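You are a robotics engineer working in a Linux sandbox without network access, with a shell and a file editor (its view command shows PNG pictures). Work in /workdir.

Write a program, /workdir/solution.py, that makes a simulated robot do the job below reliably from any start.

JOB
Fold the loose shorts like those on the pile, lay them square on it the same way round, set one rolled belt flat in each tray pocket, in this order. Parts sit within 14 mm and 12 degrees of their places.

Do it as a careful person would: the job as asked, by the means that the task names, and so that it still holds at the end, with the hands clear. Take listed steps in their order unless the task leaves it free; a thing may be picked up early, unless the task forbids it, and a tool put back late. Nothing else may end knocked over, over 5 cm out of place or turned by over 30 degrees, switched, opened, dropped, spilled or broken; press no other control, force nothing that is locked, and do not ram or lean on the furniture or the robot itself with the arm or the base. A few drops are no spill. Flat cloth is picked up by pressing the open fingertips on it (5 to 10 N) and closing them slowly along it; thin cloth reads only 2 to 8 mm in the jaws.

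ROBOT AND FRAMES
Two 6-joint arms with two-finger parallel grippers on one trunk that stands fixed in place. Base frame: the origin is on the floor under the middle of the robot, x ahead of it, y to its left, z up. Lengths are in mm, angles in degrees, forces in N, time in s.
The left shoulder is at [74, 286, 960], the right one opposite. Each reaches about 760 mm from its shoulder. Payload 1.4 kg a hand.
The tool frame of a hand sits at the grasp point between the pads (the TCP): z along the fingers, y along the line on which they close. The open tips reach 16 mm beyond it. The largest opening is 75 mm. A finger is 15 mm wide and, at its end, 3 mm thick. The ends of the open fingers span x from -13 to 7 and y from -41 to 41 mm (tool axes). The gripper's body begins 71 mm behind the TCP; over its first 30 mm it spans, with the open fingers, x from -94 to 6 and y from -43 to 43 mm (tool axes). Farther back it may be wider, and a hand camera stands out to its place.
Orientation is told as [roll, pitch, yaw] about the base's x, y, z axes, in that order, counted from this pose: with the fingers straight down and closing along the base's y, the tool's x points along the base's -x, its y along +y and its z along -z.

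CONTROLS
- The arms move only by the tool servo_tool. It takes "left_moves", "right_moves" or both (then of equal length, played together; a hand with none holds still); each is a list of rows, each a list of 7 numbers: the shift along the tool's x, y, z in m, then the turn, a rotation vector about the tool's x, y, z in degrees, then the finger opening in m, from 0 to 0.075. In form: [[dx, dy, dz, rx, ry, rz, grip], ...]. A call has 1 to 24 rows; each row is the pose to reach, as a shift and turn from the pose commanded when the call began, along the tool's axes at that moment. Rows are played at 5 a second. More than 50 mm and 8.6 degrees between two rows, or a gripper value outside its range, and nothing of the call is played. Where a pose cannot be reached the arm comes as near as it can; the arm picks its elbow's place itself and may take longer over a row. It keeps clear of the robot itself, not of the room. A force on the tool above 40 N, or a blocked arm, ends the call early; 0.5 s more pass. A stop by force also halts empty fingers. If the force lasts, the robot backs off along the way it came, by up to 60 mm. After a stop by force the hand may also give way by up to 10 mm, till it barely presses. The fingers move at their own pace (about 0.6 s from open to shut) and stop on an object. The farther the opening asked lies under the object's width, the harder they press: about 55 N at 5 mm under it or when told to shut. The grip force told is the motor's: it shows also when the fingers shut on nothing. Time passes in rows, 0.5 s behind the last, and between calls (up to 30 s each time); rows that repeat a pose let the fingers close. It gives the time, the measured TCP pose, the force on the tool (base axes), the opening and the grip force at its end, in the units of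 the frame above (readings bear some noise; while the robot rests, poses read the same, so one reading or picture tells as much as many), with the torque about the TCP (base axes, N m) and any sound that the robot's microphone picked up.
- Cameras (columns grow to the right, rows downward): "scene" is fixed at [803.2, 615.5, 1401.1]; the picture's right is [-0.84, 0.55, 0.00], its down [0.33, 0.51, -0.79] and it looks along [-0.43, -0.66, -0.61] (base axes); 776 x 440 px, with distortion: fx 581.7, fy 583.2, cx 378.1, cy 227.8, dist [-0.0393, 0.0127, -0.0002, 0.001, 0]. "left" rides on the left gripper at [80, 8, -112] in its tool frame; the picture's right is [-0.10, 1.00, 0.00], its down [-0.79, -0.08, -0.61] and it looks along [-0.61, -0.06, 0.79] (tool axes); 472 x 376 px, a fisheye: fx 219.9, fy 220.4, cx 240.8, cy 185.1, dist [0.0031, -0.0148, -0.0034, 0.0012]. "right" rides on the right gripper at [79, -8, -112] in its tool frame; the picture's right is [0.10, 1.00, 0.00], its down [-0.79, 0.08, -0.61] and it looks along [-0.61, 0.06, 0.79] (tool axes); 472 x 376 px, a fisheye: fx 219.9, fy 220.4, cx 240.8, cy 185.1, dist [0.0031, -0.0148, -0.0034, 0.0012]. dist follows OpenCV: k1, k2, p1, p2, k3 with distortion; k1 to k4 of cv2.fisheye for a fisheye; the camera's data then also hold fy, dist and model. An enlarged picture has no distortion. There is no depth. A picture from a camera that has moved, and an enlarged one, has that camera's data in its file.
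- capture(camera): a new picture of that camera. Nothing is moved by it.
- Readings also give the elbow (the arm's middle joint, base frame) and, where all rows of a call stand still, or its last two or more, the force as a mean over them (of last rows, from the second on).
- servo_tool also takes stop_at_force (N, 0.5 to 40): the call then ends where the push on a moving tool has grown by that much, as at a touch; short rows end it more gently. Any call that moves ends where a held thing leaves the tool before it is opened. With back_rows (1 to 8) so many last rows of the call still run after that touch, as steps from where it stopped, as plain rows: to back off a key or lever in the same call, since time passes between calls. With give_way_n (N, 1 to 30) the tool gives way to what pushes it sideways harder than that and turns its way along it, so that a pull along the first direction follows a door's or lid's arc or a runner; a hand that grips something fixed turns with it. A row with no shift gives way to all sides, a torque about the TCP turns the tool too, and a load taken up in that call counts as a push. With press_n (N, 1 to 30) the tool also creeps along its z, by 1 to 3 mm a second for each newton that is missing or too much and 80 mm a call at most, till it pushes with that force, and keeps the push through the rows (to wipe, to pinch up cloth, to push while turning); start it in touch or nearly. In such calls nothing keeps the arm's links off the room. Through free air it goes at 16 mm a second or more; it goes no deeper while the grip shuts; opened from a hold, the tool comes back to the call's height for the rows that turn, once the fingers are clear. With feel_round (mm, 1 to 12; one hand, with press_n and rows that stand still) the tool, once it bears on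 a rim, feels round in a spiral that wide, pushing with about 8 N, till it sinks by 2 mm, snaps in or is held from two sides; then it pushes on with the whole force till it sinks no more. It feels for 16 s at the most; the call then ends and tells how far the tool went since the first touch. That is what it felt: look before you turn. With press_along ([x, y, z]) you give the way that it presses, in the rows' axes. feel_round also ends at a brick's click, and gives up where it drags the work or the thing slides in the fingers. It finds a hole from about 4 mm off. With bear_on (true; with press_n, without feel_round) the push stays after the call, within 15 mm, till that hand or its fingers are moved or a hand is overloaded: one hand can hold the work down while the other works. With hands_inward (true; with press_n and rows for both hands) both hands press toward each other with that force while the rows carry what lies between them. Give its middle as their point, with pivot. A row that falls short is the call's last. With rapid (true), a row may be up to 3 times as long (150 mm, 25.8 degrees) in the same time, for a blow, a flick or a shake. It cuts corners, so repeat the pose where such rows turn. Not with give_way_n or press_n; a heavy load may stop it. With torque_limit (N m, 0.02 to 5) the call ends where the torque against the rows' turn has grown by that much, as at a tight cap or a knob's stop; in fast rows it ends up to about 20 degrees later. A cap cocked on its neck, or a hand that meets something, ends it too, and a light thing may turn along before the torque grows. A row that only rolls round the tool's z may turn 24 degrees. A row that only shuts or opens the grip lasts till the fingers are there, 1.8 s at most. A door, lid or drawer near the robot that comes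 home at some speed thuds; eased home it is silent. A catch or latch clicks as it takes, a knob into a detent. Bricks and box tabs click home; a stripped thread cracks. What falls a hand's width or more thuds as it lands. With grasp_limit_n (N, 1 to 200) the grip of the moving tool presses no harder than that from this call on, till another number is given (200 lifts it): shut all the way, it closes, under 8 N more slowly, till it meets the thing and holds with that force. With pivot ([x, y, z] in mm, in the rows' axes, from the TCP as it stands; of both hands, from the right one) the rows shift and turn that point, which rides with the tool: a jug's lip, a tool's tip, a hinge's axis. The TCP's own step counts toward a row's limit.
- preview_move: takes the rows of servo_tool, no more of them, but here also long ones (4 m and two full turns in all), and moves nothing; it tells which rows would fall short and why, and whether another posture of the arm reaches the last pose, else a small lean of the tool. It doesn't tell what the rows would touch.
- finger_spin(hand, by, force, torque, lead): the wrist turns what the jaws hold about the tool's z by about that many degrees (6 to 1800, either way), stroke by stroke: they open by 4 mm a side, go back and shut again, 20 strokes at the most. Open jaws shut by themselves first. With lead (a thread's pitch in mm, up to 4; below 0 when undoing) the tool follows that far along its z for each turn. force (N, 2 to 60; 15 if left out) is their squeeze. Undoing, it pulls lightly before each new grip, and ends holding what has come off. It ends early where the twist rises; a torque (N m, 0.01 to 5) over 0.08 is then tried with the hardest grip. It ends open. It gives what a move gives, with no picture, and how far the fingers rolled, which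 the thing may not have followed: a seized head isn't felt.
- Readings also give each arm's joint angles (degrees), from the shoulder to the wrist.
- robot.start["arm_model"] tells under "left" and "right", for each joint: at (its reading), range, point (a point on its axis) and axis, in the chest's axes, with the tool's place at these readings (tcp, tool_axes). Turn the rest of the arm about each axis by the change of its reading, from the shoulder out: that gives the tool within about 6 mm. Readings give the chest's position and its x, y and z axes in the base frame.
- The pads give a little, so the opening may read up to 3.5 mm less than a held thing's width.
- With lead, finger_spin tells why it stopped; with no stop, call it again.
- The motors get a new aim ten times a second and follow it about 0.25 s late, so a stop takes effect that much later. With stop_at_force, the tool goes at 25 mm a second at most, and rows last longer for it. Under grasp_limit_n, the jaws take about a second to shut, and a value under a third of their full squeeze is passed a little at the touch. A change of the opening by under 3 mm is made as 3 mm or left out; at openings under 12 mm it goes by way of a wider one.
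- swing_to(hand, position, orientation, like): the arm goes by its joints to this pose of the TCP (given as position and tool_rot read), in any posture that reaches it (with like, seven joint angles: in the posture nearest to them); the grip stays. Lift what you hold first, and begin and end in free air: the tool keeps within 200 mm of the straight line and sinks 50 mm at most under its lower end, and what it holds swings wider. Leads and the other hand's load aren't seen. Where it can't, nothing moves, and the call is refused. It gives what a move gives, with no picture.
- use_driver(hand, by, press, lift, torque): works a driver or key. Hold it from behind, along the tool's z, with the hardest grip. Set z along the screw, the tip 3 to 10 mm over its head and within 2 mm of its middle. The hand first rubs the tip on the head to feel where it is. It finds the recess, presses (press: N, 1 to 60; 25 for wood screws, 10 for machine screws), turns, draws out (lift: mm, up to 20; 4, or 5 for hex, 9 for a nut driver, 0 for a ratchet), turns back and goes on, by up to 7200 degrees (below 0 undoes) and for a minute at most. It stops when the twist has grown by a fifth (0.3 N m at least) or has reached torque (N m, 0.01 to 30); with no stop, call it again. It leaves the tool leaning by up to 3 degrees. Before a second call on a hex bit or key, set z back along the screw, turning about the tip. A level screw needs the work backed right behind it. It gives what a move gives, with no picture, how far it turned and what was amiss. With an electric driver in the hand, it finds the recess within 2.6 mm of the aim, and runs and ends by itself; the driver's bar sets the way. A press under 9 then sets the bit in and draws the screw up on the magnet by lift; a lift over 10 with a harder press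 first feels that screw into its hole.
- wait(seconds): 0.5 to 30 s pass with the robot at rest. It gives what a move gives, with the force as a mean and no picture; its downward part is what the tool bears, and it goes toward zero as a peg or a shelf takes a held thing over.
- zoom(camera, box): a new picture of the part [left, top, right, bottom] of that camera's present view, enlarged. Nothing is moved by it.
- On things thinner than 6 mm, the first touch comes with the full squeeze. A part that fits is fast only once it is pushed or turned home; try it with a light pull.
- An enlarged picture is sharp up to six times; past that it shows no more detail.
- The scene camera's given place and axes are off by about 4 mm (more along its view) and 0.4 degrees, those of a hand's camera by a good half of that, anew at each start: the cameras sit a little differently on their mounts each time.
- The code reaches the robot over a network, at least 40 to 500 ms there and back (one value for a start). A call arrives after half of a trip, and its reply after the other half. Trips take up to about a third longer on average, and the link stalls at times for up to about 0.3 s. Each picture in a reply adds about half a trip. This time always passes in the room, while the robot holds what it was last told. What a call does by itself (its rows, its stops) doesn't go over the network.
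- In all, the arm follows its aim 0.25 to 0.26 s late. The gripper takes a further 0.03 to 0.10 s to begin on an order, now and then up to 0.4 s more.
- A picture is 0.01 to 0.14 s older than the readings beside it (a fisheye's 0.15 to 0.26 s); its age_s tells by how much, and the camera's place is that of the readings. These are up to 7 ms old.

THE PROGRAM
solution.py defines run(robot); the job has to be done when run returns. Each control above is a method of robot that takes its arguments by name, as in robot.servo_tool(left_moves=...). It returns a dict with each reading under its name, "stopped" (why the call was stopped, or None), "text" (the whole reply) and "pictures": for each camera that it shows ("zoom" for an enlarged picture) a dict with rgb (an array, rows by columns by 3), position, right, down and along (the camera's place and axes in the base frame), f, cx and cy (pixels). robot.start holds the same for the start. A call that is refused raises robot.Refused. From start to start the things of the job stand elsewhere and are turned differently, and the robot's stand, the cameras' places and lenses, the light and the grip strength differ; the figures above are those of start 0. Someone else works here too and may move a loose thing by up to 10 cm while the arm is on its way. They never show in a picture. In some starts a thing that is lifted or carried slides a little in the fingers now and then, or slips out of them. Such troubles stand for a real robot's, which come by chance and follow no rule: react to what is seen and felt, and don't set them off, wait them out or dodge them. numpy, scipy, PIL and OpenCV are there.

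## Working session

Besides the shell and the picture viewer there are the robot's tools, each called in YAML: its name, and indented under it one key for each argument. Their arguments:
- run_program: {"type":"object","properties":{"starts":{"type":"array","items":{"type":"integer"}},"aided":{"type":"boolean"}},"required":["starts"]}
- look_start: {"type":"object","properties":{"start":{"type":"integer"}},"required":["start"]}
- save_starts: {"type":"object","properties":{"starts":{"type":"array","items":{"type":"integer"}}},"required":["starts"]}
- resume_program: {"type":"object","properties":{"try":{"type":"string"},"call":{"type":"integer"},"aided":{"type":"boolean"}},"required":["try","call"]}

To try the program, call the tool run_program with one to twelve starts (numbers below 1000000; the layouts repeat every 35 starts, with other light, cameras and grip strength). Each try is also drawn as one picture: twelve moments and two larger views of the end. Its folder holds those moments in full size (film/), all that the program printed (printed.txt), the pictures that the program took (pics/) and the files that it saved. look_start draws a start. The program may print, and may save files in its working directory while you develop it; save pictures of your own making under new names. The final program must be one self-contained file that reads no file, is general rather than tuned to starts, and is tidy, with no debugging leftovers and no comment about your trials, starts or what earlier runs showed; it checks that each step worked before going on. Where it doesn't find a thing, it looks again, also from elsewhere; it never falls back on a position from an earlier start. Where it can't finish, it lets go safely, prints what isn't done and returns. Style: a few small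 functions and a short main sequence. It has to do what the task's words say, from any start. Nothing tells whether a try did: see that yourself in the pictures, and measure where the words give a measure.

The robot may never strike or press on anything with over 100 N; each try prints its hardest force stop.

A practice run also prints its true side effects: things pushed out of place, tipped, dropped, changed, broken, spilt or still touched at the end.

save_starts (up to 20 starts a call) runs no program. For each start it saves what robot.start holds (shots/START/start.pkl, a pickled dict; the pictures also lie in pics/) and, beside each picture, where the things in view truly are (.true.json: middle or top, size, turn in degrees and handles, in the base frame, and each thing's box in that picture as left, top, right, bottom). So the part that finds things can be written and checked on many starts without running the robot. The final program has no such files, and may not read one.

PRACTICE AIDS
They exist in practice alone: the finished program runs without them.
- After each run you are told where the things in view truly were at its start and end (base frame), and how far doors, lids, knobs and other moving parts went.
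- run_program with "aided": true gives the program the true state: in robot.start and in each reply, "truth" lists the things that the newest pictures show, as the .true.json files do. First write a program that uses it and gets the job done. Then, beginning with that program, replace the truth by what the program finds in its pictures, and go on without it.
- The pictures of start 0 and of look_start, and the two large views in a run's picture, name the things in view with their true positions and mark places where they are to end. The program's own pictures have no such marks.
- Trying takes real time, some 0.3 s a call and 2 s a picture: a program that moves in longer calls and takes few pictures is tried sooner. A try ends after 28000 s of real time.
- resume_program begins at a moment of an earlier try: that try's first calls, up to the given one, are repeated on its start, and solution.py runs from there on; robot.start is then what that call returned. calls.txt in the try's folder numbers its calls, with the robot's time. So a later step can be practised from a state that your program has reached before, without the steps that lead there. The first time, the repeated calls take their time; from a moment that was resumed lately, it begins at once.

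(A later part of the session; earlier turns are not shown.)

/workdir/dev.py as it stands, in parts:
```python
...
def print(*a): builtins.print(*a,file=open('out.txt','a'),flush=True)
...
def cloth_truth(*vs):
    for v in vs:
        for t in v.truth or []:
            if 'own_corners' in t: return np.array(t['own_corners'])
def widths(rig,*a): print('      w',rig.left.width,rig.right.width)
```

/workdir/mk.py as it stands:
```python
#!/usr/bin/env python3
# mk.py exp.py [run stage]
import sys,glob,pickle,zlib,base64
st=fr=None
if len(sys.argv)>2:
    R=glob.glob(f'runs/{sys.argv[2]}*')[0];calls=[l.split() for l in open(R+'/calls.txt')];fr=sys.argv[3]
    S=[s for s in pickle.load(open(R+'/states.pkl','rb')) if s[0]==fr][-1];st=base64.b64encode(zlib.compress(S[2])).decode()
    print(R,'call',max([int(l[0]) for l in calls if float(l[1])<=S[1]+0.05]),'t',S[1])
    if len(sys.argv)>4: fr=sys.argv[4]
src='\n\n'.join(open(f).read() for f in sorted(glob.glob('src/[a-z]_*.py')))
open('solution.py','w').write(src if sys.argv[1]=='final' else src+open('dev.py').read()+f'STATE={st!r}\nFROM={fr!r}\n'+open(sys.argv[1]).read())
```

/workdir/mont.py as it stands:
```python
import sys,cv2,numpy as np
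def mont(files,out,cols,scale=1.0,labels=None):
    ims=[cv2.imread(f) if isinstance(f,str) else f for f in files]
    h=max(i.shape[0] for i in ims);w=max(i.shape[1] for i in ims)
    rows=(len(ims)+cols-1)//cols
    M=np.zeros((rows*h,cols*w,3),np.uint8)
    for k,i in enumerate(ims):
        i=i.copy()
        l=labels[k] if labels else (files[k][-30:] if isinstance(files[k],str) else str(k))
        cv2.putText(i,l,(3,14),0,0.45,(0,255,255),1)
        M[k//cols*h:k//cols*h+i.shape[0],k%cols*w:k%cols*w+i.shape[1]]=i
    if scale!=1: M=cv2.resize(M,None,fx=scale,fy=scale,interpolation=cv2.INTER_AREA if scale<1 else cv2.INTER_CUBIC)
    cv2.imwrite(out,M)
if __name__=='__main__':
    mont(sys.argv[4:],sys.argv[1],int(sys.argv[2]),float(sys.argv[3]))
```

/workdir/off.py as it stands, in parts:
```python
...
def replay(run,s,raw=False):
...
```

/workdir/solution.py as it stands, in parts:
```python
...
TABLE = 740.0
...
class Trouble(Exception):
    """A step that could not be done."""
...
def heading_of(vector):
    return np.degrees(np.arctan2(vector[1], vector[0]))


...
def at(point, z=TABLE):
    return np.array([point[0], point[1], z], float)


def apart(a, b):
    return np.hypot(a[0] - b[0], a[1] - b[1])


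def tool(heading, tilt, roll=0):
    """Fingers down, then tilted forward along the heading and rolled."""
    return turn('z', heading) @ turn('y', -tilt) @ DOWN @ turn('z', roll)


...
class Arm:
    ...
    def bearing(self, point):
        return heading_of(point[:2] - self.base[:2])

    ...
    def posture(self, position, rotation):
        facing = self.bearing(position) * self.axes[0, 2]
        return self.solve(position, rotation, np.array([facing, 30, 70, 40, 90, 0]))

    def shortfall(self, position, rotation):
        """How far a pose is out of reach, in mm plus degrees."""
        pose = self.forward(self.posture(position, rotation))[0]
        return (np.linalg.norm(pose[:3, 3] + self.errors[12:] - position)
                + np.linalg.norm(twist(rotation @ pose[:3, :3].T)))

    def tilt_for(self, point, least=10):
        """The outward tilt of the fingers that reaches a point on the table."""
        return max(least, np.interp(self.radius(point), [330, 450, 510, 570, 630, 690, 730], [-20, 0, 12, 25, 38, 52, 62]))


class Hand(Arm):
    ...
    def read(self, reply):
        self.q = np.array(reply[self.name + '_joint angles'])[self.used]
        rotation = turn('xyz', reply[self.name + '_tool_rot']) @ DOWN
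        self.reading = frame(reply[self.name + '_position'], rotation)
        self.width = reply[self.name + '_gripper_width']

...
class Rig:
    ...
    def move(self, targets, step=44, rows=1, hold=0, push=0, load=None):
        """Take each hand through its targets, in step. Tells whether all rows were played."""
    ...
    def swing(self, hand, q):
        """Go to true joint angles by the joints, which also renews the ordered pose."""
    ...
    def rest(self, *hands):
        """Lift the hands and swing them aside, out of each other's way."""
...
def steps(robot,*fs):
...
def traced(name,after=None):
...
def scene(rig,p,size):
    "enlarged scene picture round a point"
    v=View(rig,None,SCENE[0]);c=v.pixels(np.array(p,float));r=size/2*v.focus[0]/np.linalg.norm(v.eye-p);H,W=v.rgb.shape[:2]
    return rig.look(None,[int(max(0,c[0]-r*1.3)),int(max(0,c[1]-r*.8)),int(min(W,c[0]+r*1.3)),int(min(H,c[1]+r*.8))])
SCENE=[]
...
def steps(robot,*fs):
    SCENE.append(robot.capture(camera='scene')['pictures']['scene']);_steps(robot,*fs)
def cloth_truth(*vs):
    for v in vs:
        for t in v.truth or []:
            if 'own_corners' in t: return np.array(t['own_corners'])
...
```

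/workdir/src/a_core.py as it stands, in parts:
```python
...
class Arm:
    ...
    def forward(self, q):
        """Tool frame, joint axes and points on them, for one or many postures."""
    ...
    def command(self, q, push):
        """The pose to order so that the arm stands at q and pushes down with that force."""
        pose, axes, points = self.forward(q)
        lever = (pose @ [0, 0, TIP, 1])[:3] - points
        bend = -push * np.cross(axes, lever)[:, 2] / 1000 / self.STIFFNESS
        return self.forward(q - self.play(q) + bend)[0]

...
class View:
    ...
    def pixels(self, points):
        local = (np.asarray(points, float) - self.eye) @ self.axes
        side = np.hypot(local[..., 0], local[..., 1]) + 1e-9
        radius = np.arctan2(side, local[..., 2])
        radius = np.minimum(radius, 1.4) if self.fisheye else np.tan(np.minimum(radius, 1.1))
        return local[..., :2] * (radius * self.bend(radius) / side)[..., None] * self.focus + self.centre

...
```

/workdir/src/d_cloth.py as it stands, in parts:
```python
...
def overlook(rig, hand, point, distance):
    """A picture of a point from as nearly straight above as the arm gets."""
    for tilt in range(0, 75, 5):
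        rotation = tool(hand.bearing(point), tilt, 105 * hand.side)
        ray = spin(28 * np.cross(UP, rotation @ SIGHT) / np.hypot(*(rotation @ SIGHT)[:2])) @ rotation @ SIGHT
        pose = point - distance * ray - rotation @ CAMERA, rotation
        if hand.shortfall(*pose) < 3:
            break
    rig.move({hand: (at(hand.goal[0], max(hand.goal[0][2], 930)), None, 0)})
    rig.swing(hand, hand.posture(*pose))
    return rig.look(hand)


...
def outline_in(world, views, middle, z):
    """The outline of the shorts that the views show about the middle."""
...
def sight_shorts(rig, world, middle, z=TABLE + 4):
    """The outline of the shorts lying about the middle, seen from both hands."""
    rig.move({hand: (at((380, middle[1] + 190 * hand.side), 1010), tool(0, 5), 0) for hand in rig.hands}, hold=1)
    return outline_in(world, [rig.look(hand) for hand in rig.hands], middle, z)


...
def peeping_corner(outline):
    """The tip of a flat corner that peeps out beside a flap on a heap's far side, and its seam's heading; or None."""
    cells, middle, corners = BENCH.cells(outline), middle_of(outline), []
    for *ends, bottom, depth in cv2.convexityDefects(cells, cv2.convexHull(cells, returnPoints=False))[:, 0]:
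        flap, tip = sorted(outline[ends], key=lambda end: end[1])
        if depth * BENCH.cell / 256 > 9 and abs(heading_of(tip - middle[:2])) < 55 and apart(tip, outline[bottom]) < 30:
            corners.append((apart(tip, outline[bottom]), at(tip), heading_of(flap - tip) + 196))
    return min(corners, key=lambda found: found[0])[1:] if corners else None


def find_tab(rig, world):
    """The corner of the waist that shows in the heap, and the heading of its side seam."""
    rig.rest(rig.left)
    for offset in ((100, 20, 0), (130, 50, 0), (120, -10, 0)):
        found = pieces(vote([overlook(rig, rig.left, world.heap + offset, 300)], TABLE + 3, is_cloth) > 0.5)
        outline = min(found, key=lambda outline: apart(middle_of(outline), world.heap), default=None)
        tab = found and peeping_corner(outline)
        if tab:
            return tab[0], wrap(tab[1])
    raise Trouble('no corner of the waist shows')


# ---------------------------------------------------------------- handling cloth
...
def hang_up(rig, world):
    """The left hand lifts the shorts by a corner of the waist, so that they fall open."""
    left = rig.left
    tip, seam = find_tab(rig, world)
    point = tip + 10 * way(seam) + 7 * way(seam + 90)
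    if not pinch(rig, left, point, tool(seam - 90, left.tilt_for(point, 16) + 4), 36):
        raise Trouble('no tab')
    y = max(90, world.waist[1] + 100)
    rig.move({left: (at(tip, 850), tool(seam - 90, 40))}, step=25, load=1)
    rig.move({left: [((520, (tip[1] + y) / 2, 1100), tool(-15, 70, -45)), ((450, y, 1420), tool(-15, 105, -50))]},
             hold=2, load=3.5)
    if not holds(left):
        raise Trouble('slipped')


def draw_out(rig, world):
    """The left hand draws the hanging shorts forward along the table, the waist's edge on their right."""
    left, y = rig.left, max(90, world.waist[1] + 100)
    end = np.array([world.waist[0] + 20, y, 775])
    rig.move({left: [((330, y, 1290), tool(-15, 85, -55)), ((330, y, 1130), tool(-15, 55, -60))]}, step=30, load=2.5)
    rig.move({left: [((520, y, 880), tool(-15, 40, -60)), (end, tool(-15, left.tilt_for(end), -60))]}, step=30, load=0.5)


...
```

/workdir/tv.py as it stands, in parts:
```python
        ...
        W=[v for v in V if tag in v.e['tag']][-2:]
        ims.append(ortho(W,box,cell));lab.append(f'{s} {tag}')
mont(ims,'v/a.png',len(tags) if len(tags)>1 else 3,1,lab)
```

run_program:
  starts: [5,0,14,30,2,18]
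  aided: true

```text
start 5: the program ran to its end; ended at 404 s after 261 calls; force stops 0; side effects: none; picture: runs/062_start5/film.png
truly, at the start (base frame, mm): blue work shorts middle [489.0, 44.0, 773.0], its own corners (two of the hem, then the upper outer ends) [[443.0, 60.0, 741.0], [441.0, -54.0, 741.0], [548.0, -76.0, 747.0], [583.0, 44.0, 742.0]], the middle of its top edge [511.0, -30.0, 741.0], 18% lying open; orange tray middle [680.0, -356.0, 751.0], turned -85.0 degrees; rolled belt middle [352.0, -369.0, 758.0], turned -151.0 degrees; rolled belt middle [323.0, -481.0, 758.0], turned -66.0 degrees; rolled belt middle [530.0, -169.0, 758.0], turned -95.0 degrees; rolled belt middle [359.0, -256.0, 758.0], turned -165.0 degrees; clip body middle [320.0, -560.0, 759.0], turned -86.0 degrees; clip body middle [405.0, -564.0, 759.0], turned -97.0 degrees; clip body middle [490.0, -568.0, 759.0], turned -81.0 degrees; lot tag middle [565.0, -560.0, 759.0], turned -82.0 degrees
truly, at the end (base frame, mm): blue work shorts middle [476.0, -67.0, 745.0], its own corners (two of the hem, then the upper outer ends) [[319.0, 146.0, 741.0], [241.0, -340.0, 757.0], [700.0, -242.0, 764.0], [711.0, 110.0, 748.0]], the middle of its top edge [704.0, -81.0, 742.0], 89% lying open; orange tray middle [669.0, -448.0, 751.0], turned -90.0 degrees; rolled belt middle [437.0, -479.0, 758.0], turned -163.0 degrees; rolled belt middle [657.0, -571.0, 758.0], turned -56.0 degrees; rolled belt middle [574.0, -655.0, 758.0], turned -144.0 degrees; rolled belt middle [511.0, -453.0, 758.0], turned 168.0 degrees; clip body middle [405.0, -564.0, 759.0], turned -97.0 degrees; clip body middle [320.0, -560.0, 759.0], turned -86.0 degrees; folded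 work shorts middle [532.0, 429.0, 764.0], turned -93.0 degrees; clip body middle [490.0, -568.0, 759.0], turned -81.0 degrees; folded work shorts middle [523.0, 420.0, 748.0], turned -95.0 degrees; lot tag middle [565.0, -560.0, 759.0], turned -82.0 degrees

start 0: the program ran to its end; ended at 352 s after 234 calls; force stops 0; side effects: none; picture: runs/062_start0/film.png
truly, at the start (base frame, mm): blue work shorts middle [502.0, 260.0, 773.0], its own corners (two of the hem, then the upper outer ends) [[454.0, 252.0, 741.0], [507.0, 150.0, 741.0], [611.0, 182.0, 747.0], [585.0, 304.0, 742.0]], the middle of its top edge [557.0, 205.0, 741.0], 18% lying open; orange tray middle [664.0, -195.0, 751.0], turned 157.0 degrees; rolled belt middle [431.0, -27.0, 758.0], turned 160.0 degrees; rolled belt middle [360.0, -319.0, 758.0], turned 90.0 degrees; rolled belt middle [483.0, -180.0, 758.0], turned -83.0 degrees; rolled belt middle [498.0, -279.0, 758.0], turned -80.0 degrees; clip body middle [370.0, -410.0, 759.0], turned -86.0 degrees; looped wire rope middle [380.0, -715.0, 759.0], turned -90.0 degrees; clip body middle [455.0, -414.0, 759.0], turned -97.0 degrees; rope rest middle [380.0, -700.0, 747.0], turned -90.0 degrees; clip body middle [540.0, -418.0, 759.0], turned -81.0 degrees
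truly, at the end (base frame, mm): blue work shorts middle [502.0, -19.0, 744.0], its own corners (two of the hem, then the upper outer ends) [[271.0, 264.0, 753.0], [276.0, -300.0, 749.0], [731.0, -204.0, 754.0], [734.0, 161.0, 746.0]], the middle of its top edge [729.0, -25.0, 742.0], 93% lying open; orange tray middle [739.0, -356.0, 751.0], turned 180.0 degrees; rolled belt middle [615.0, -695.0, 758.0], turned 88.0 degrees; rolled belt middle [615.0, -317.0, 758.0], turned 92.0 degrees; rolled belt middle [616.0, -615.0, 758.0], turned -128.0 degrees; rolled belt middle [615.0, -531.0, 758.0], turned -105.0 degrees; clip body middle [370.0, -410.0, 759.0], turned -86.0 degrees; clip body middle [455.0, -414.0, 759.0], turned -97.0 degrees; clip body middle [540.0, -418.0, 759.0], turned -81.0 degrees; lot tag middle [615.0, -410.0, 759.0], turned -82.0 degrees

start 14: the program ran to its end; ended at 314 s after 222 calls; force stops 0; side effects: work shorts is still touched; picture: runs/062_start14/film.png
truly, at the start (base frame, mm): blue work shorts middle [492.0, 488.0, 773.0], its own corners (two of the hem, then the upper outer ends) [[444.0, 482.0, 741.0], [493.0, 378.0, 741.0], [598.0, 406.0, 747.0], [576.0, 529.0, 742.0]], the middle of its top edge [544.0, 431.0, 741.0], 18% lying open; orange tray middle [658.0, 125.0, 751.0], turned -70.0 degrees; rolled belt middle [300.0, 254.0, 758.0], turned 9.0 degrees; rolled belt middle [263.0, -30.0, 758.0], turned 149.0 degrees; rolled belt middle [369.0, 88.0, 758.0], turned -110.0 degrees; rolled belt middle [509.0, -71.0, 758.0], turned -16.0 degrees; clip body middle [270.0, -160.0, 759.0], turned -86.0 degrees; clip body middle [355.0, -164.0, 759.0], turned -97.0 degrees; clip body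 middle [440.0, -168.0, 759.0], turned -81.0 degrees; lot tag middle [515.0, -160.0, 759.0], turned -82.0 degrees
truly, at the end (base frame, mm): blue work shorts middle [454.0, 297.0, 760.0], its own corners (two of the hem, then the upper outer ends) [[406.0, 262.0, 753.0], [359.0, 276.0, 741.0], [400.0, 174.0, 771.0], [716.0, 286.0, 763.0]], the middle of its top edge [561.0, 203.0, 742.0], 33% lying open; orange tray middle [714.0, -150.0, 751.0], turned -89.0 degrees; rolled belt middle [589.0, -136.0, 758.0], turned -40.0 degrees; clip body middle [355.0, -164.0, 759.0], turned -97.0 degrees; clip body middle [440.0, -168.0, 759.0], turned -81.0 degrees; lot tag middle [515.0, -160.0, 759.0], turned -82.0 degrees; clip body middle [270.0, -160.0, 759.0], turned -86.0 degrees
                           ~^^^^^^^^^^^
  File "solution.py", line 1169, in catch_corner
    raise Trouble('no corner')
<run_path>.Trouble: no corner

start 30: the program ran to its end; ended at 334 s after 256 calls; force stops 0; side effects: work shorts is still touched; picture: runs/062_start30/film.png
truly, at the start (base frame, mm): blue work shorts middle [477.0, 528.0, 773.0], its own corners (two of the hem, then the upper outer ends) [[429.0, 537.0, 741.0], [444.0, 423.0, 741.0], [552.0, 416.0, 747.0], [570.0, 541.0, 742.0]], the middle of its top edge [509.0, 457.0, 741.0], 18% lying open; orange tray middle [703.0, 32.0, 751.0], turned -54.0 degrees; rolled belt middle [357.0, -5.0, 758.0], turned 134.0 degrees; rolled belt middle [500.0, -77.0, 758.0], turned 36.0 degrees; rolled belt middle [539.0, 293.0, 758.0], turned -92.0 degrees; rolled belt middle [503.0, 212.0, 758.0], turned 11.0 degrees; looped wire rope middle [380.0, -465.0, 759.0], turned -90.0 degrees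; rope rest middle [380.0, -450.0, 747.0], turned -90.0 degrees; clip body middle [370.0, -160.0, 759.0], turned -86.0 degrees; clip body middle [455.0, -164.0, 759.0], turned -97.0 degrees; clip body middle [540.0, -168.0, 759.0], turned -81.0 degrees; clip saddle middle [375.0, -730.0, 744.0], turned -96.0 degrees; clip saddle middle [460.0, -730.0, 744.0], turned -85.0 degrees; lot tag middle [615.0, -160.0, 759.0], turned -82.0 degrees
truly, at the end (base frame, mm): blue work shorts middle [550.0, 295.0, 762.0], its own corners (two of the hem, then the upper outer ends) [[291.0, 262.0, 756.0], [646.0, 218.0, 741.0], [499.0, 230.0, 742.0], [510.0, 386.0, 742.0]], the middle of its top edge [551.0, 246.0, 742.0], 29% lying open; orange tray middle [744.0, -154.0, 751.0], turned -89.0 degrees; rolled belt middle [619.0, -278.0, 758.0], turned 91.0 degrees; rolled belt middle [615.0, -359.0, 758.0], turned -4.0 degrees; rolled belt middle [615.0, -529.0, 758.0], turned 164.0 degrees; rolled belt middle [612.0, -445.0, 758.0], turned -53.0 degrees; clip body middle [370.0, -160.0, 759.0], turned -86.0 degrees; clip body middle [455.0, -164.0, 759.0], turned -97.0 degrees; clip body middle [540.0, -168.0, 759.0], turned -81.0 degrees
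                           ~^^^^^^^^^^^
  File "solution.py", line 1169, in catch_corner
    raise Trouble('no corner')
<run_path>.Trouble: no corner

start 2: the program ran to its end; ended at 369 s after 232 calls; force stops 0; side effects: none; picture: runs/062_start2/film.png
truly, at the start (base frame, mm): blue work shorts middle [331.0, 276.0, 773.0], its own corners (two of the hem, then the upper outer ends) [[285.0, 292.0, 741.0], [285.0, 177.0, 741.0], [392.0, 156.0, 747.0], [425.0, 278.0, 742.0]], the middle of its top edge [354.0, 202.0, 741.0], 18% lying open; orange tray middle [600.0, 76.0, 751.0], turned -22.0 degrees; rolled belt middle [284.0, -268.0, 758.0], turned -61.0 degrees; rolled belt middle [427.0, -108.0, 758.0], turned -57.0 degrees; rolled belt middle [430.0, 30.0, 758.0], turned 175.0 degrees; rolled belt middle [310.0, 85.0, 758.0], turned 119.0 degrees; clip body middle [220.0, -360.0, 759.0], turned -86.0 degrees; clip body middle [305.0, -364.0, 759.0], turned -97.0 degrees; clip body middle [390.0, -368.0, 759.0], turned -81.0 degrees; lot tag middle [465.0, -360.0, 759.0], turned -82.0 degrees
truly, at the end (base frame, mm): blue work shorts middle [477.0, 43.0, 745.0], its own corners (two of the hem, then the upper outer ends) [[266.0, 266.0, 741.0], [255.0, -226.0, 751.0], [703.0, -135.0, 762.0], [709.0, 229.0, 748.0]], the middle of its top edge [698.0, 42.0, 742.0], 90% lying open; orange tray middle [670.0, -337.0, 751.0], turned 0.0 degrees; rolled belt middle [542.0, -326.0, 758.0], turned -72.0 degrees; rolled belt middle [474.0, -473.0, 758.0], turned -106.0 degrees; rolled belt middle [278.0, -669.0, 758.0], turned 71.0 degrees; rolled belt middle [465.0, -553.0, 758.0], turned 30.0 degrees; lot tag middle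 [465.0, -360.0, 759.0], turned -82.0 degrees; clip body middle [390.0, -368.0, 759.0], turned -81.0 degrees; clip body middle [305.0, -364.0, 759.0], turned -97.0 degrees; clip body middle [220.0, -360.0, 759.0], turned -86.0 degrees

start 18: the program ran to its end; ended at 338 s after 236 calls; force stops 0; side effects: none; picture: runs/062_start18/film.png
truly, at the start (base frame, mm): blue work shorts middle [365.0, 428.0, 773.0], its own corners (two of the hem, then the upper outer ends) [[317.0, 436.0, 741.0], [335.0, 323.0, 741.0], [444.0, 320.0, 747.0], [458.0, 445.0, 742.0]], the middle of its top edge [399.0, 359.0, 741.0], 18% lying open; orange tray middle [554.0, -72.0, 751.0], turned 17.0 degrees; rolled belt middle [393.0, -68.0, 758.0], turned -9.0 degrees; rolled belt middle [310.0, -4.0, 758.0], turned 97.0 degrees; rolled belt middle [228.0, -153.0, 758.0], turned 10.0 degrees; rolled belt middle [465.0, 175.0, 758.0], turned -117.0 degrees; looped wire rope middle [230.0, -565.0, 759.0], turned -90.0 degrees; rope rest middle [230.0, -550.0, 747.0], turned -90.0 degrees; clip body middle [305.0, -264.0, 759.0], turned -97.0 degrees; clip body middle [220.0, -260.0, 759.0], turned -86.0 degrees; clip body middle [390.0, -268.0, 759.0], turned -81.0 degrees; lot tag middle [465.0, -260.0, 759.0], turned -82.0 degrees; leaflet middle [639.0, -550.0, 873.0], turned -90.0 degrees
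truly, at the end (base frame, mm): blue work shorts middle [481.0, 168.0, 747.0], its own corners (two of the hem, then the upper outer ends) [[336.0, 397.0, 746.0], [252.0, 3.0, 748.0], [701.0, -24.0, 754.0], [708.0, 344.0, 747.0]], the middle of its top edge [703.0, 159.0, 742.0], 78% lying open; orange tray middle [656.0, -236.0, 751.0], turned 0.0 degrees; rolled belt middle [533.0, -227.0, 758.0], turned -35.0 degrees; rolled belt middle [464.0, -474.0, 758.0], turned 23.0 degrees; rolled belt middle [461.0, -390.0, 758.0], turned -90.0 degrees; rolled belt middle [466.0, -556.0, 758.0], turned 160.0 degrees; lot tag middle [465.0, -260.0, 759.0], turned -82.0 degrees; clip body middle [390.0, -268.0, 759.0], turned -81.0 degrees; clip body middle [305.0, -264.0, 759.0], turned -97.0 degrees; clip body middle [220.0, -260.0, 759.0], turned -86.0 degrees
```

```bash
cd /workdir; for s in 5 0 14 30 2 18; do echo "# $s"; sed -n '/== hang_up/,$p' runs/062_start$s/out.txt | grep -v "^==\|^  File\|^    [a-z~]\|Trace" | cut -c1-170; done; cat > sv.py <<'E'
# sv.py run starts tags [scale]: raw pictures with true corners
from off import *
run=sys.argv[1];S=list(map(int,sys.argv[2].split(',')));tags=sys.argv[3].split(',');ims=[];lab=[]
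for s in S:
    rig,V=replay(run,s)
    for tag in tags:
        W=[v for v in V if tag in v.e['tag']];im=np.zeros((300,400,3),np.uint8)
        if W:
            v=W[-1];im=(255*(v.rgb[...,::-1]/255.)**.8).astype(np.uint8).copy()
            for t in v.truth or []:
                for k,q in enumerate(t.get('own_corners',[])): cv2.circle(im,tuple(map(int,v.pixels(q))),3,[(0,0,255),(0,255,0),(0,255,255),(255,0,255)][k],-1)
            k=min(1,472/im.shape[1]*(1.25 if not v.hand else 1));im=cv2.resize(im,None,fx=k,fy=k,interpolation=cv2.INTER_AREA)
        ims.append(im);lab.append(f'{s} {tag}')
mont(ims,'v/a.png',len(tags) if len(tags)>2 else 3*len(tags) if len(tags)==1 else 4,float(sys.argv[4]) if len(sys.argv)>4 else .8,lab)
E
python3 sv.py 062 5,0,14,30,2,18 s1,s2,loose,'scene<s3' .8
```

```text
# 5
315 find_tab ( ) -> ([596.  48. 740.] 115.5)
339 pinch ( left [585.4  54.  740. ] R 36) -> True
      w 3.6 30.4
[[514.0, 24.0, 1004.0], [416.0, 57.0, 789.0], [366.0, 56.0, 1095.0], [441.0, 81.0, 1447.0]]
hang t=346.6 l p=[ 441.8   94.1 1434.7] e=[-8.2  4.1 14.7] re=[-1.8 -2.3 -0.1] w=3.6 q=[ 31  -6  68   6 105  45]
[[388.0, 37.0, 744.0], [346.0, 41.0, 741.0], [400.0, -93.0, 766.0], [718.0, 69.0, 780.0]]
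drawn t=356.3 l p=[698.7  86.7 778.8] e=[-1.3 -3.3  3.8] re=[-0.3  0.1 -0.3] w=3.4 q=[15 68 57  3 90 59]
361 find_loose_corner ( ) -> ([392. -92. 740.] 30.2)
375 pinch ( right [394.  -79.3 740. ] R 36) -> True
      w 3.4 8.6
392 lay_out ( ) -> True
      w 25.2 24.7
[680. -60. 740.] [[319.0, 146.0, 741.0], [241.0, -340.0, 757.0], [700.0, -242.0, 764.0], [711.0, 110.0, 748.0]]
# 0
263 find_tab ( ) -> ([596. 314. 740.] 142.9)
286 pinch ( left [583.8 314.5 740. ] R 36) -> True
      w 2.3 30.0
[[512.0, 26.0, 1000.0], [420.0, 56.0, 789.0], [381.0, 58.0, 1087.0], [444.0, 84.0, 1443.0]]
hang t=293.2 l p=[ 445.6   95.9 1430.4] e=[-4.4  5.9 10.4] re=[-1.3 -1.6  0.3] w=2.3 q=[ 31  -6  68   6 107  45]
[[428.0, 53.0, 761.0], [379.0, 56.0, 741.0], [421.0, -78.0, 761.0], [747.0, 71.0, 782.0]]
drawn t=302.6 l p=[728.8  86.2 775.7] e=[-4.2 -3.8  0.7] re=[-0.1  0.5 -0.4] w=2.3 q=[15 72 54 -6 90 59]
307 find_loose_corner ( ) -> ([418. -74. 740.] 27.3)
   !! 319.8 servo_tool stopped in row 6 (right hand): the held thing left the tool; the commanded pose is now the measured one []
324 pinch ( right [420.7 -61.4 740. ] R 36) -> True
      w 2.3 2.5
342 lay_out ( ) -> True
      w 25.2 25.4
[713. -10. 740.] [[271.0, 264.0, 753.0], [276.0, -300.0, 749.0], [731.0, -204.0, 754.0], [734.0, 161.0, 746.0]]
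# 14
262 find_tab ( ) -> ([588. 540. 740.] 140.2)
285 pinch ( left [575.8 541.  740. ] R 36) -> True
      w 2.1 30.4
[[495.0, 228.0, 995.0], [400.0, 271.0, 787.0], [385.0, 262.0, 1085.0], [449.0, 290.0, 1436.0]]
hang t=292.5 l p=[ 442.8  299.9 1429.3] e=[-7.2 -0.1  9.3] re=[ 0.8 -2.2  0.3] w=2.1 q=[-18  -6  71   8  56  58]
[[406.0, 262.0, 753.0], [359.0, 276.0, 741.0], [400.0, 174.0, 771.0], [716.0, 286.0, 763.0]]
drawn t=302.7 l p=[700.1 300.7 771.2] e=[ 0.1  0.7 -3.8] re=[-0.2 -0.5 -0.4] w=2.1 q=[-6 83 25 35 73 43]
308 find_loose_corner ( ) -> ([396. 174. 740.] 22.6)
   !! 311.3 servo_tool None ['right hand out of reach, approached as far as the arm can: row 1 (row 1: the arm would meet the other arm; short by 5.0 mm and 0.0 degrees)'
   !! 312.2 servo_tool None ['right hand out of reach, approached as far as the arm can: row 1 (row 1: the arm would meet the other arm; short by 24.0 mm and 0.0 degrees)
312 pinch ( right [399.7 186.3 740. ] R 36) -> False
      w 2.1 36.4
                               ~^^^^^^^^^^^
<run_path>.Trouble: no corner

# 30
289 find_tab ( ) -> ([564. 542. 740.] 122.5)
307 pinch ( left [552.7 546.7 740. ] R 36) -> True
      w 2.1 30.0
[[394.0, 246.0, 932.0], [470.0, 212.0, 1254.0], [428.0, 218.0, 1146.0], [509.0, 353.0, 979.0]]
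hang t=313.4 l p=[ 443.   298.5 1432.3] e=[-7.  -1.5 12.3] re=[ 1.1 -2.5  0. ] w=2.1 q=[-18  -4  68   9  55  61]
[[291.0, 262.0, 756.0], [646.0, 218.0, 741.0], [499.0, 230.0, 742.0], [510.0, 386.0, 742.0]]
drawn t=324.5 l p=[736.  300.3 779.8] e=[3.  0.3 4.8] re=[ 0.2 -4.6  1.5] w=2.1 q=[-7 85 24 21 71 48]
329 find_loose_corner ( ) -> ([410. 236. 740.] 11.1)
   !! 331.4 servo_tool None ['right hand out of reach, approached as far as the arm can: row 6 (row 6: the arm would meet the other arm; short by 29.0 mm and 6.0 degrees)
   !! 332.3 servo_tool None ['right hand out of reach, approached as far as the arm can: row 1 (row 1: the arm would meet the other arm; short by 33.0 mm and 2.0 degrees)
   !! 333.1 servo_tool None ['right hand out of reach, approached as far as the arm can: row 1 (row 1: the arm would meet the other arm; short by 37.0 mm and 0.0 degrees)
333 pinch ( right [416.  247.3 740. ] R 36) -> False
      w 2.1 35.7
                               ~^^^^^^^^^^^
<run_path>.Trouble: no corner

# 2
281 find_tab ( ) -> ([434. 280. 740.] 115.8)
302 pinch ( left [423.3 286.  740. ] R 36) -> True
      w 3.4 30.6
[[491.0, 87.0, 1000.0], [394.0, 139.0, 788.0], [375.0, 134.0, 1094.0], [450.0, 143.0, 1446.0]]
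hang t=308.7 l p=[ 445.2  152.1 1431.1] e=[-4.8  2.1 11.1] re=[-0.9 -2.2  0. ] w=3.4 q=[ 18 -10  71   7  94  48]
[[402.0, 130.0, 748.0], [348.0, 87.0, 741.0], [389.0, -3.0, 763.0], [720.0, 135.0, 776.0]]
drawn t=318.1 l p=[697.4 147.1 778.1] e=[-2.6 -2.9  3.1] re=[-0.4  0.2 -0.1] w=3.2 q=[ 9 66 60  6 86 55]
323 find_loose_corner ( ) -> ([388.   0. 740.] 25.4)
337 pinch ( right [391.1  12.5 740. ] R 36) -> True
      w 3.2 2.7
358 lay_out ( ) -> True
      w 25.3 25.5
[680.  50. 740.] [[266.0, 266.0, 741.0], [255.0, -226.0, 751.0], [703.0, -135.0, 762.0], [709.0, 229.0, 748.0]]
# 18
254 find_tab ( ) -> ([466. 450. 740.] 125.0)
270 pinch ( left [454.5 454.2 740. ] R 36) -> True
      w 2.4 30.0
[[481.0, 181.0, 1001.0], [399.0, 225.0, 786.0], [383.0, 228.0, 1089.0], [450.0, 252.0, 1444.0]]
hang t=276.7 l p=[ 445.1  261.4 1429.6] e=[-4.9  1.4  9.6] re=[ 0.3 -2.2  0.3] w=2.4 q=[-8 -8 71 10 66 55]
[[391.0, 224.0, 756.0], [367.0, 207.0, 741.0], [399.0, 106.0, 757.0], [726.0, 250.0, 784.0]]
drawn t=286.9 l p=[703.7 260.6 787.1] e=[ 3.7  0.6 12.1] re=[-0.  -0.8 -0.4] w=2.4 q=[-2 75 36 28 77 46]
293 find_loose_corner ( ) -> ([396. 112. 740.] 25.8)
311 pinch ( right [399.  124.5 740. ] R 36) -> True
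      w 2.4 4.3
327 lay_out ( ) -> True
      w 25.4 25.2
[680. 160. 740.] [[336.0, 397.0, 746.0], [252.0, 3.0, 748.0], [701.0, -24.0, 754.0], [708.0, 344.0, 747.0]]
```

View /workdir/v/a.png

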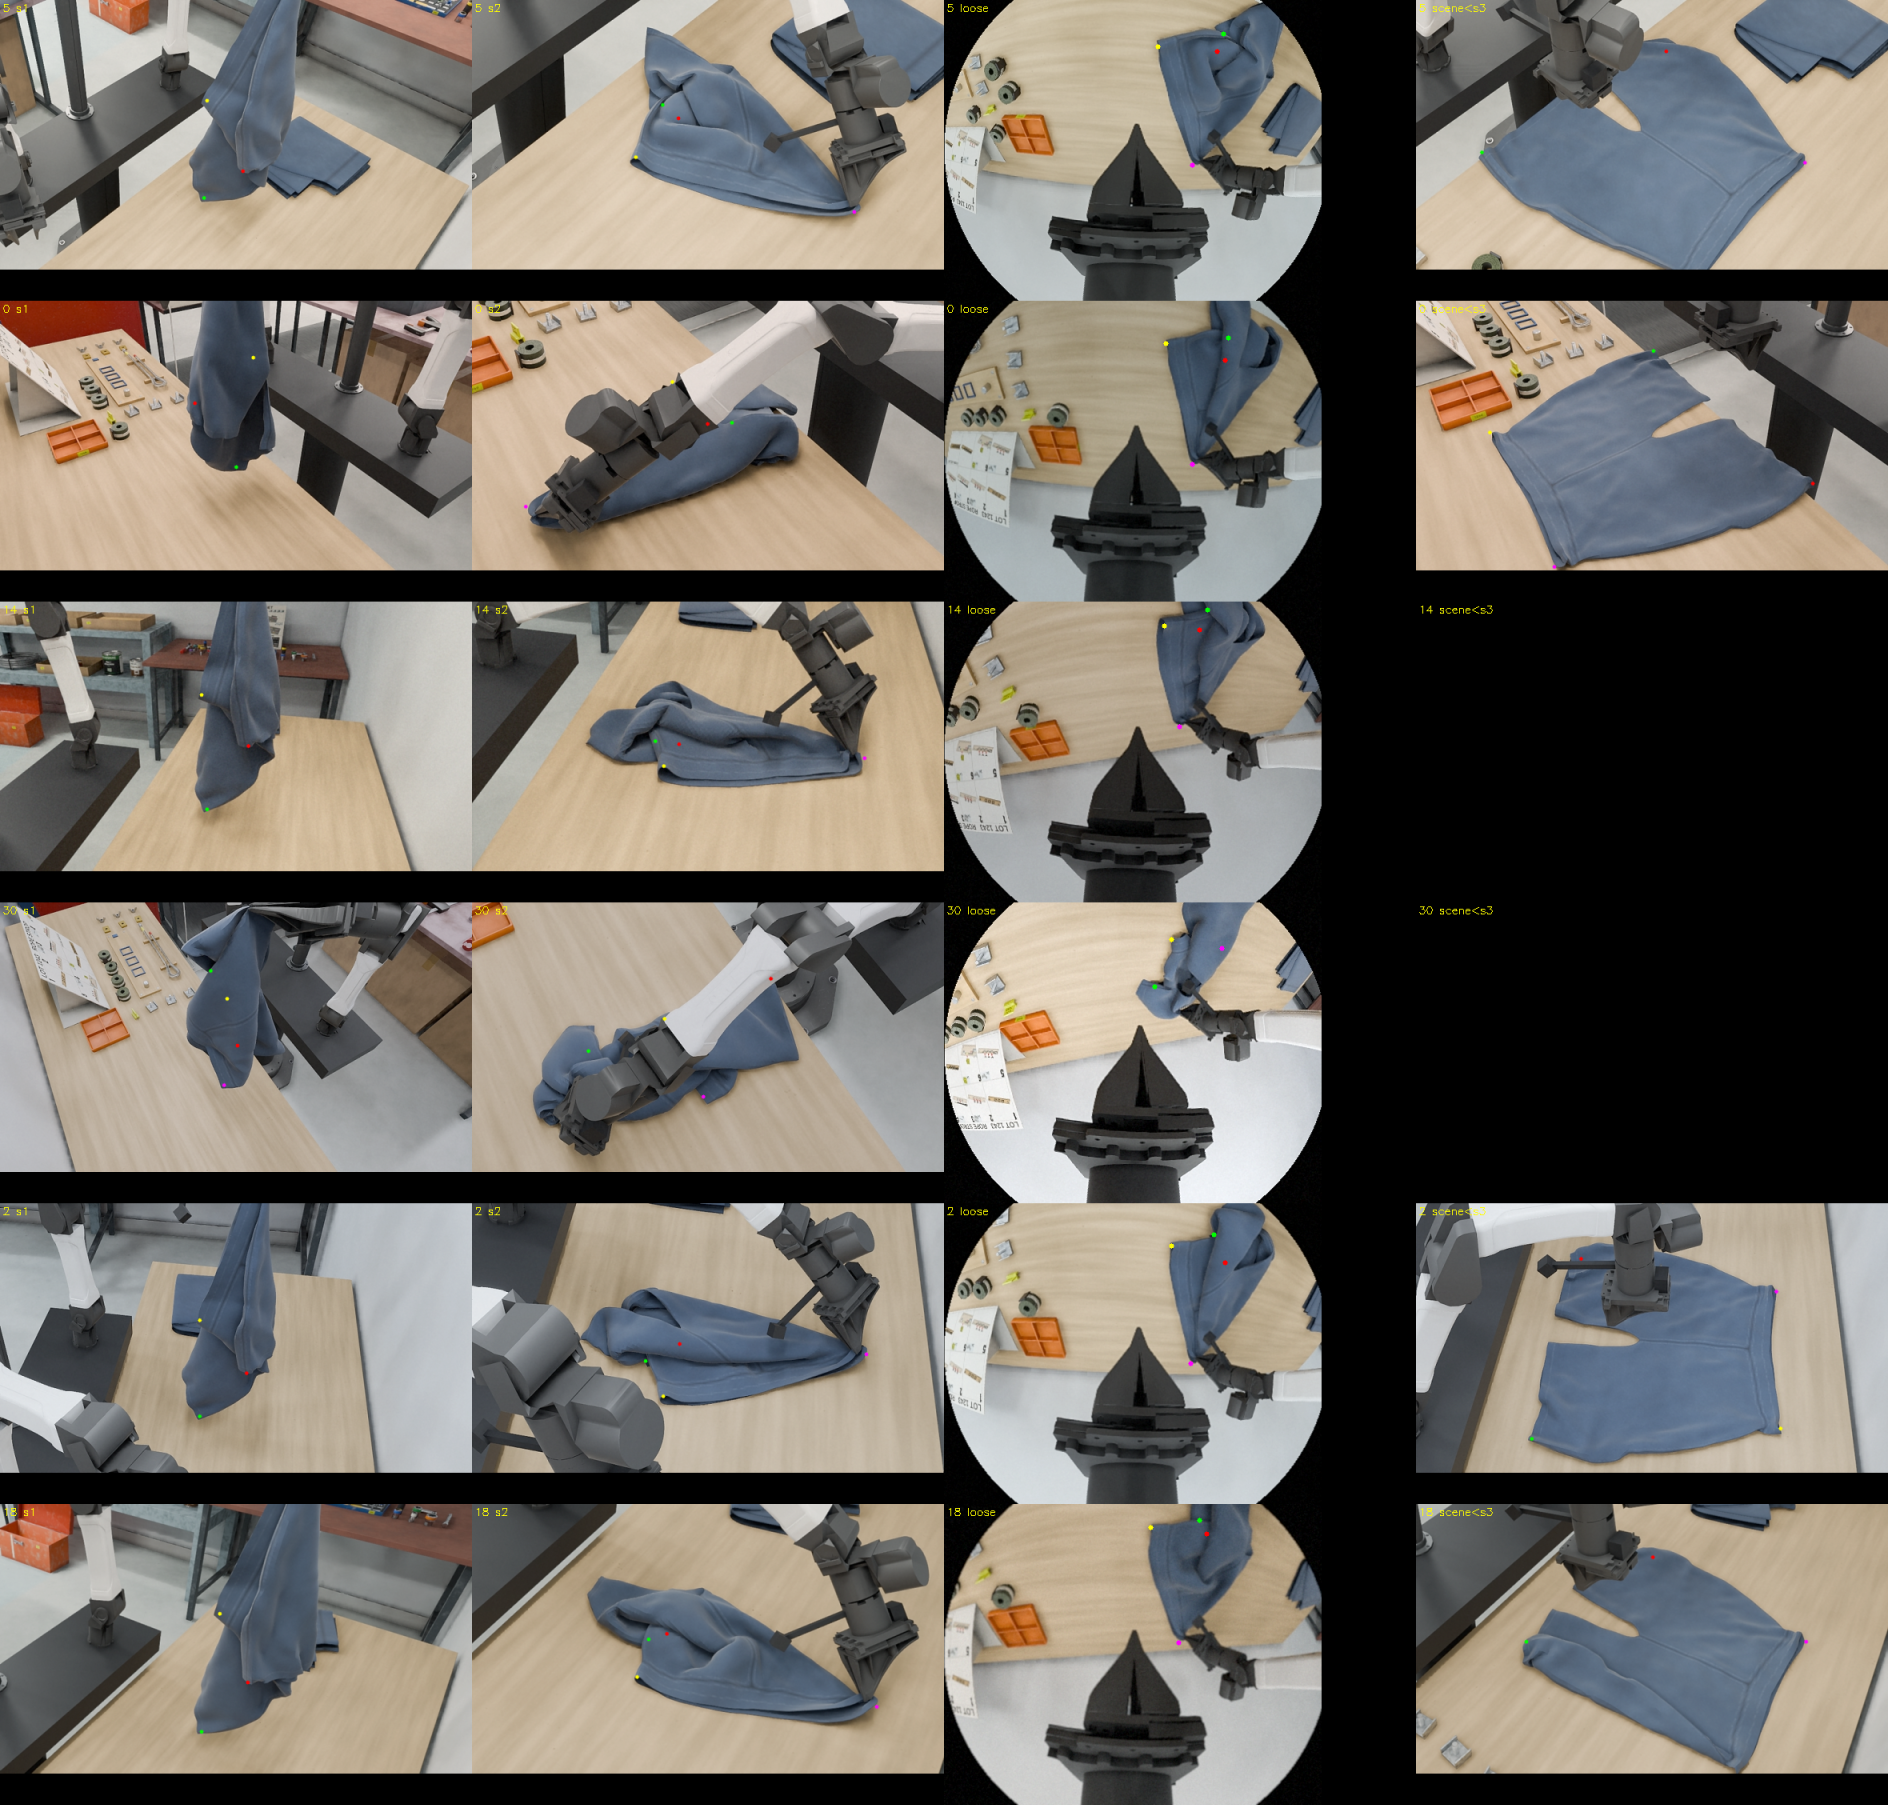

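```bash
cd /workdir; python3 tv.py 062 5,0,2,18 sight_shorts "(130,800,-420,520)" 1.6; awk '$2>280 && $2<292' runs/062_start30/calls.txt;  awk '$2>255 && $2<264' runs/062_start14/calls.txt; cat > t21.py <<'E'
from off import *
for s in (14,30,5):
    rig,V=replay('062',s);v=[v for v in V if 'find_tab' in v.e['tag']][-1]
    P=rig.left.forward(v.q)[0];print(v.q,v.told[:3,3],P[:3,3]+P[:3,:3]@[80,8,-112],rig.left.command(v.q,0)[:3,3])
E
python3 t21.py
```

```text
219 280.4 s wait
220 280.5 s capture
221 281.4 s servo_tool
222 282.8 s swing_to
223 283.6 s servo_tool
224 284.4 s swing_to
225 285.7 s servo_tool
226 287.1 s swing_to
227 288.2 s wait
228 289.4 s wait
229 289.5 s capture
190 255.9 s servo_tool
191 257.2 s swing_to
192 258.1 s servo_tool
193 259.7 s swing_to
194 260.9 s wait
195 262.1 s wait
196 262.3 s capture
[-12.6  64.3  25.2  73.7  90.4 -97.5] [ 581.6  540.5 1020.8] [ 582.08  541.69 1021.6 ] [602.38 466.05 908.42]
[-17.3  63.7  26.4  72.7  89.4 -95.7] [ 558.6  581.9 1019. ] [ 557.78  582.81 1018.67] [582.62 507.91 904.14]
[ 34.4  60.5  27.3  72.3  92.6 -97. ] [ 588.7   88.9 1051.4] [ 588.87   88.76 1051.85] [571.89   8.68 951.33]
```

View /workdir/v/a.png

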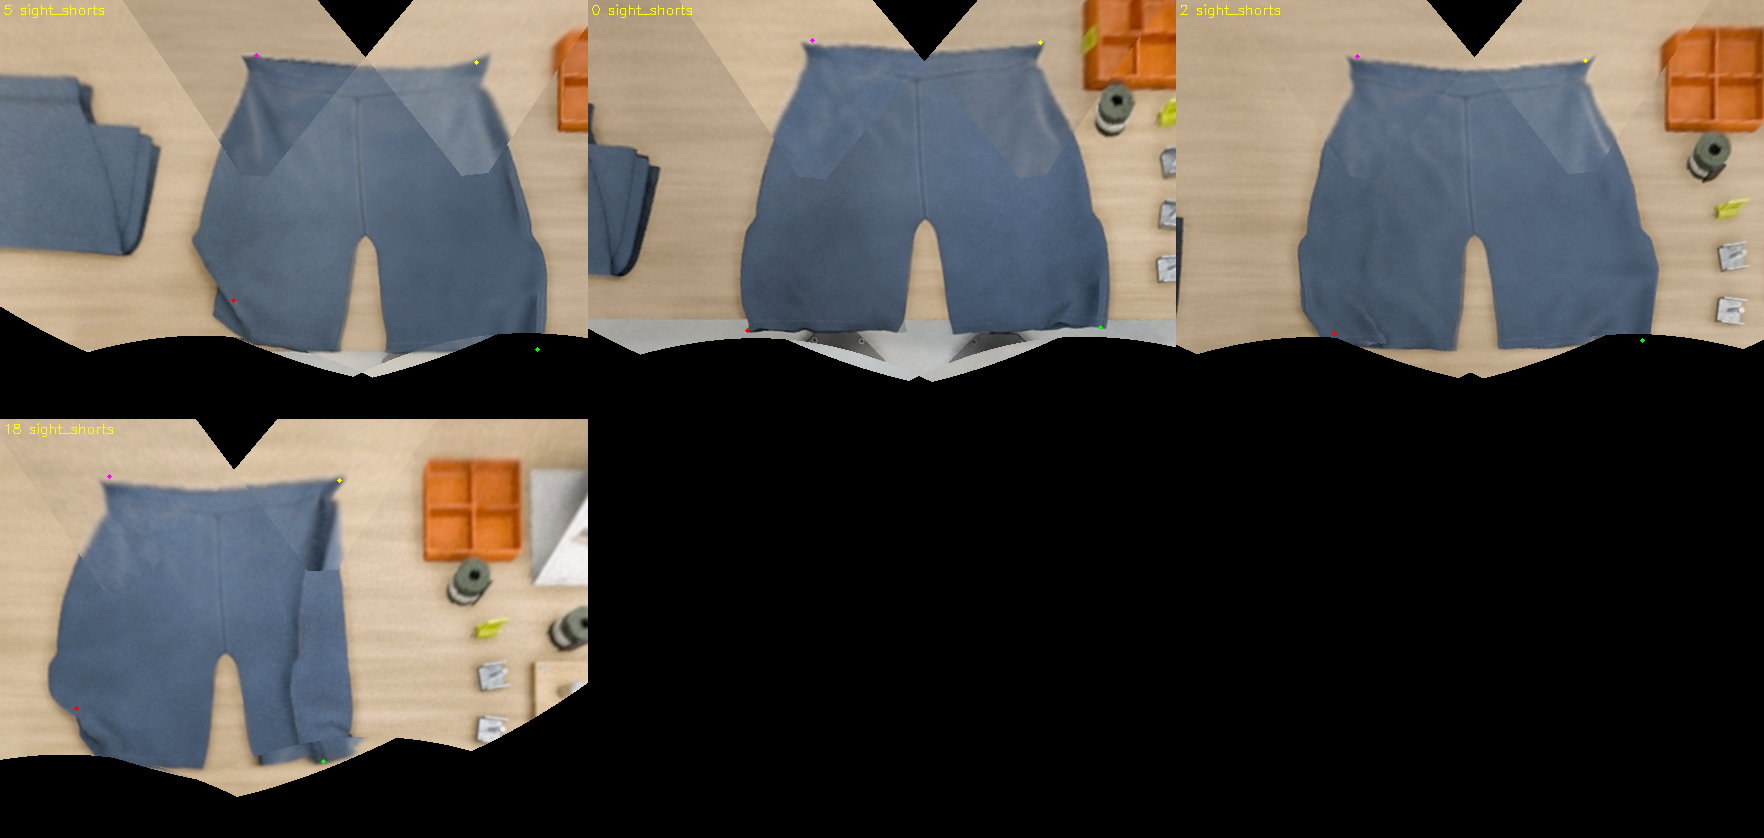

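```bash
cd /workdir; python3 - <<'E'
p='src/d_cloth.py';s=open(p).read()
s=s.replace("""        if hand.shortfall(*pose) < 3:
            break
    rig.move({hand: (at(hand.goal[0], max(hand.goal[0][2], 930)), None, 0)})
    rig.swing(hand, hand.posture(*pose))
""","""        if hand.shortfall(*pose) < 3 and hand.posture(*pose)[2] > 42:
            break
    rig.move({hand: (at(hand.goal[0], max(hand.goal[0][2], 930)), None, 0)})
    rig.swing(hand, hand.posture(*pose))
    rig.move({hand: pose})
""")
a=s.index("    rig.rest(rig.left)\n    for offset");b=s.index("    raise Trouble('no corner of the waist shows')")
s=s[:a]+'''    rig.rest(rig.left)
    tabs = []
    for offset in ((100, 20, 0), (120, 45, 0), (120, -10, 0), (80, 40, 0), (140, 20, 0)):
        view = overlook(rig, rig.left, world.heap + offset, 300)
        tab = peeping_corner(outline_in(world, [view], world.heap, TABLE + 3))
        for other in tabs if tab else []:
            if apart(tab[0], other[0]) < 5:
                return (tab[0] + other[0]) / 2, (tab[1] + other[1]) / 2
        tabs += [tab] if tab else []
'''+s[b:]
s=s.replace("heading_of(flap - tip) + 196))","(heading_of(flap - tip) + 196) % 360))")
s=s.replace("y = max(90, world.waist[1] + 100)","y = np.clip(world.waist[1] + 100, 90, 220)").replace("rig.left, max(90, world.waist[1] + 100)","rig.left, np.clip(world.waist[1] + 100, 90, 220)")
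s=s.replace("(at((380, middle[1] + 190 * hand.side), 1010)","(at((350, middle[1] + 190 * hand.side), 1010)")
open(p,'w').write(s)
E
cat > x5.py <<'E'
for n in 'peeping_corner find_tab find_loose_corner'.split(): traced(n)
for n in 'pinch'.split(): traced(n,widths)
def lays(rig,world):
    far,y=world.waist[:2]
    def P(st):
        out={}
        for hand in rig.hands:
            out[hand]=[]
            for x,z,tilt,half in st:
                point=np.array([x,y+hand.side*half,z]);heading=np.clip(hand.bearing(point),-45,55)
                out[hand].append((point,tool(heading,max(tilt,hand.tilt_for(point)-3),max(-90,heading-90))))
        return out
    k=int(SCENE[0]['position'][0]*10)%4
    for v in ('ABCF'*2)[k:k+4]:
        w=165 if v=='C' else 182
        end=[(far-260,990,35,w),(far-30,790,35,182),(far,762,35,182)]
        rig.move(P([(430,1000,45,w),(390,1235,66,w)]),step=35,hold=3,load=1.8)
        if v=='F':
            for _ in range(2): rig.move(P([(390,1280,75,w),(390,1235,66,w),(390,1280,75,w),(390,1235,66,w)]),step=49)
        globals()['hang'+v](rig,y)
        if v in 'AF':
            rig.move(P([(300,1225,62,w),(215,1215,60,w)]),step=30,hold=3)
            rig.move(P([(215,1180,57,w)]+end),step=30,hold=1,load=0)
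        else:
            rig.move(P([(215,1205,60,w),(215,1160,55,w)]+end),step=47,hold=1,load=0.8)
        C=cloth_truth(globals()['lay'+v](rig,y));print(v,(C-[far,y,740]).astype(int).tolist())
for v in 'ABCF':
    exec(f"def hang{v}(rig,y): return scene(rig,[390,y,1000],750)\ndef lay{v}(rig,y): return scene(rig,[450,y,750],720)")
def run(robot): steps(robot,survey,find_cloth,clear_table,hang_up,draw_out,catch_corner,lays)
E
./mk.py x5.py; python3 -c "import ast;ast.parse(open('/workdir/solution.py').read())"
```

```text
(no output)
```

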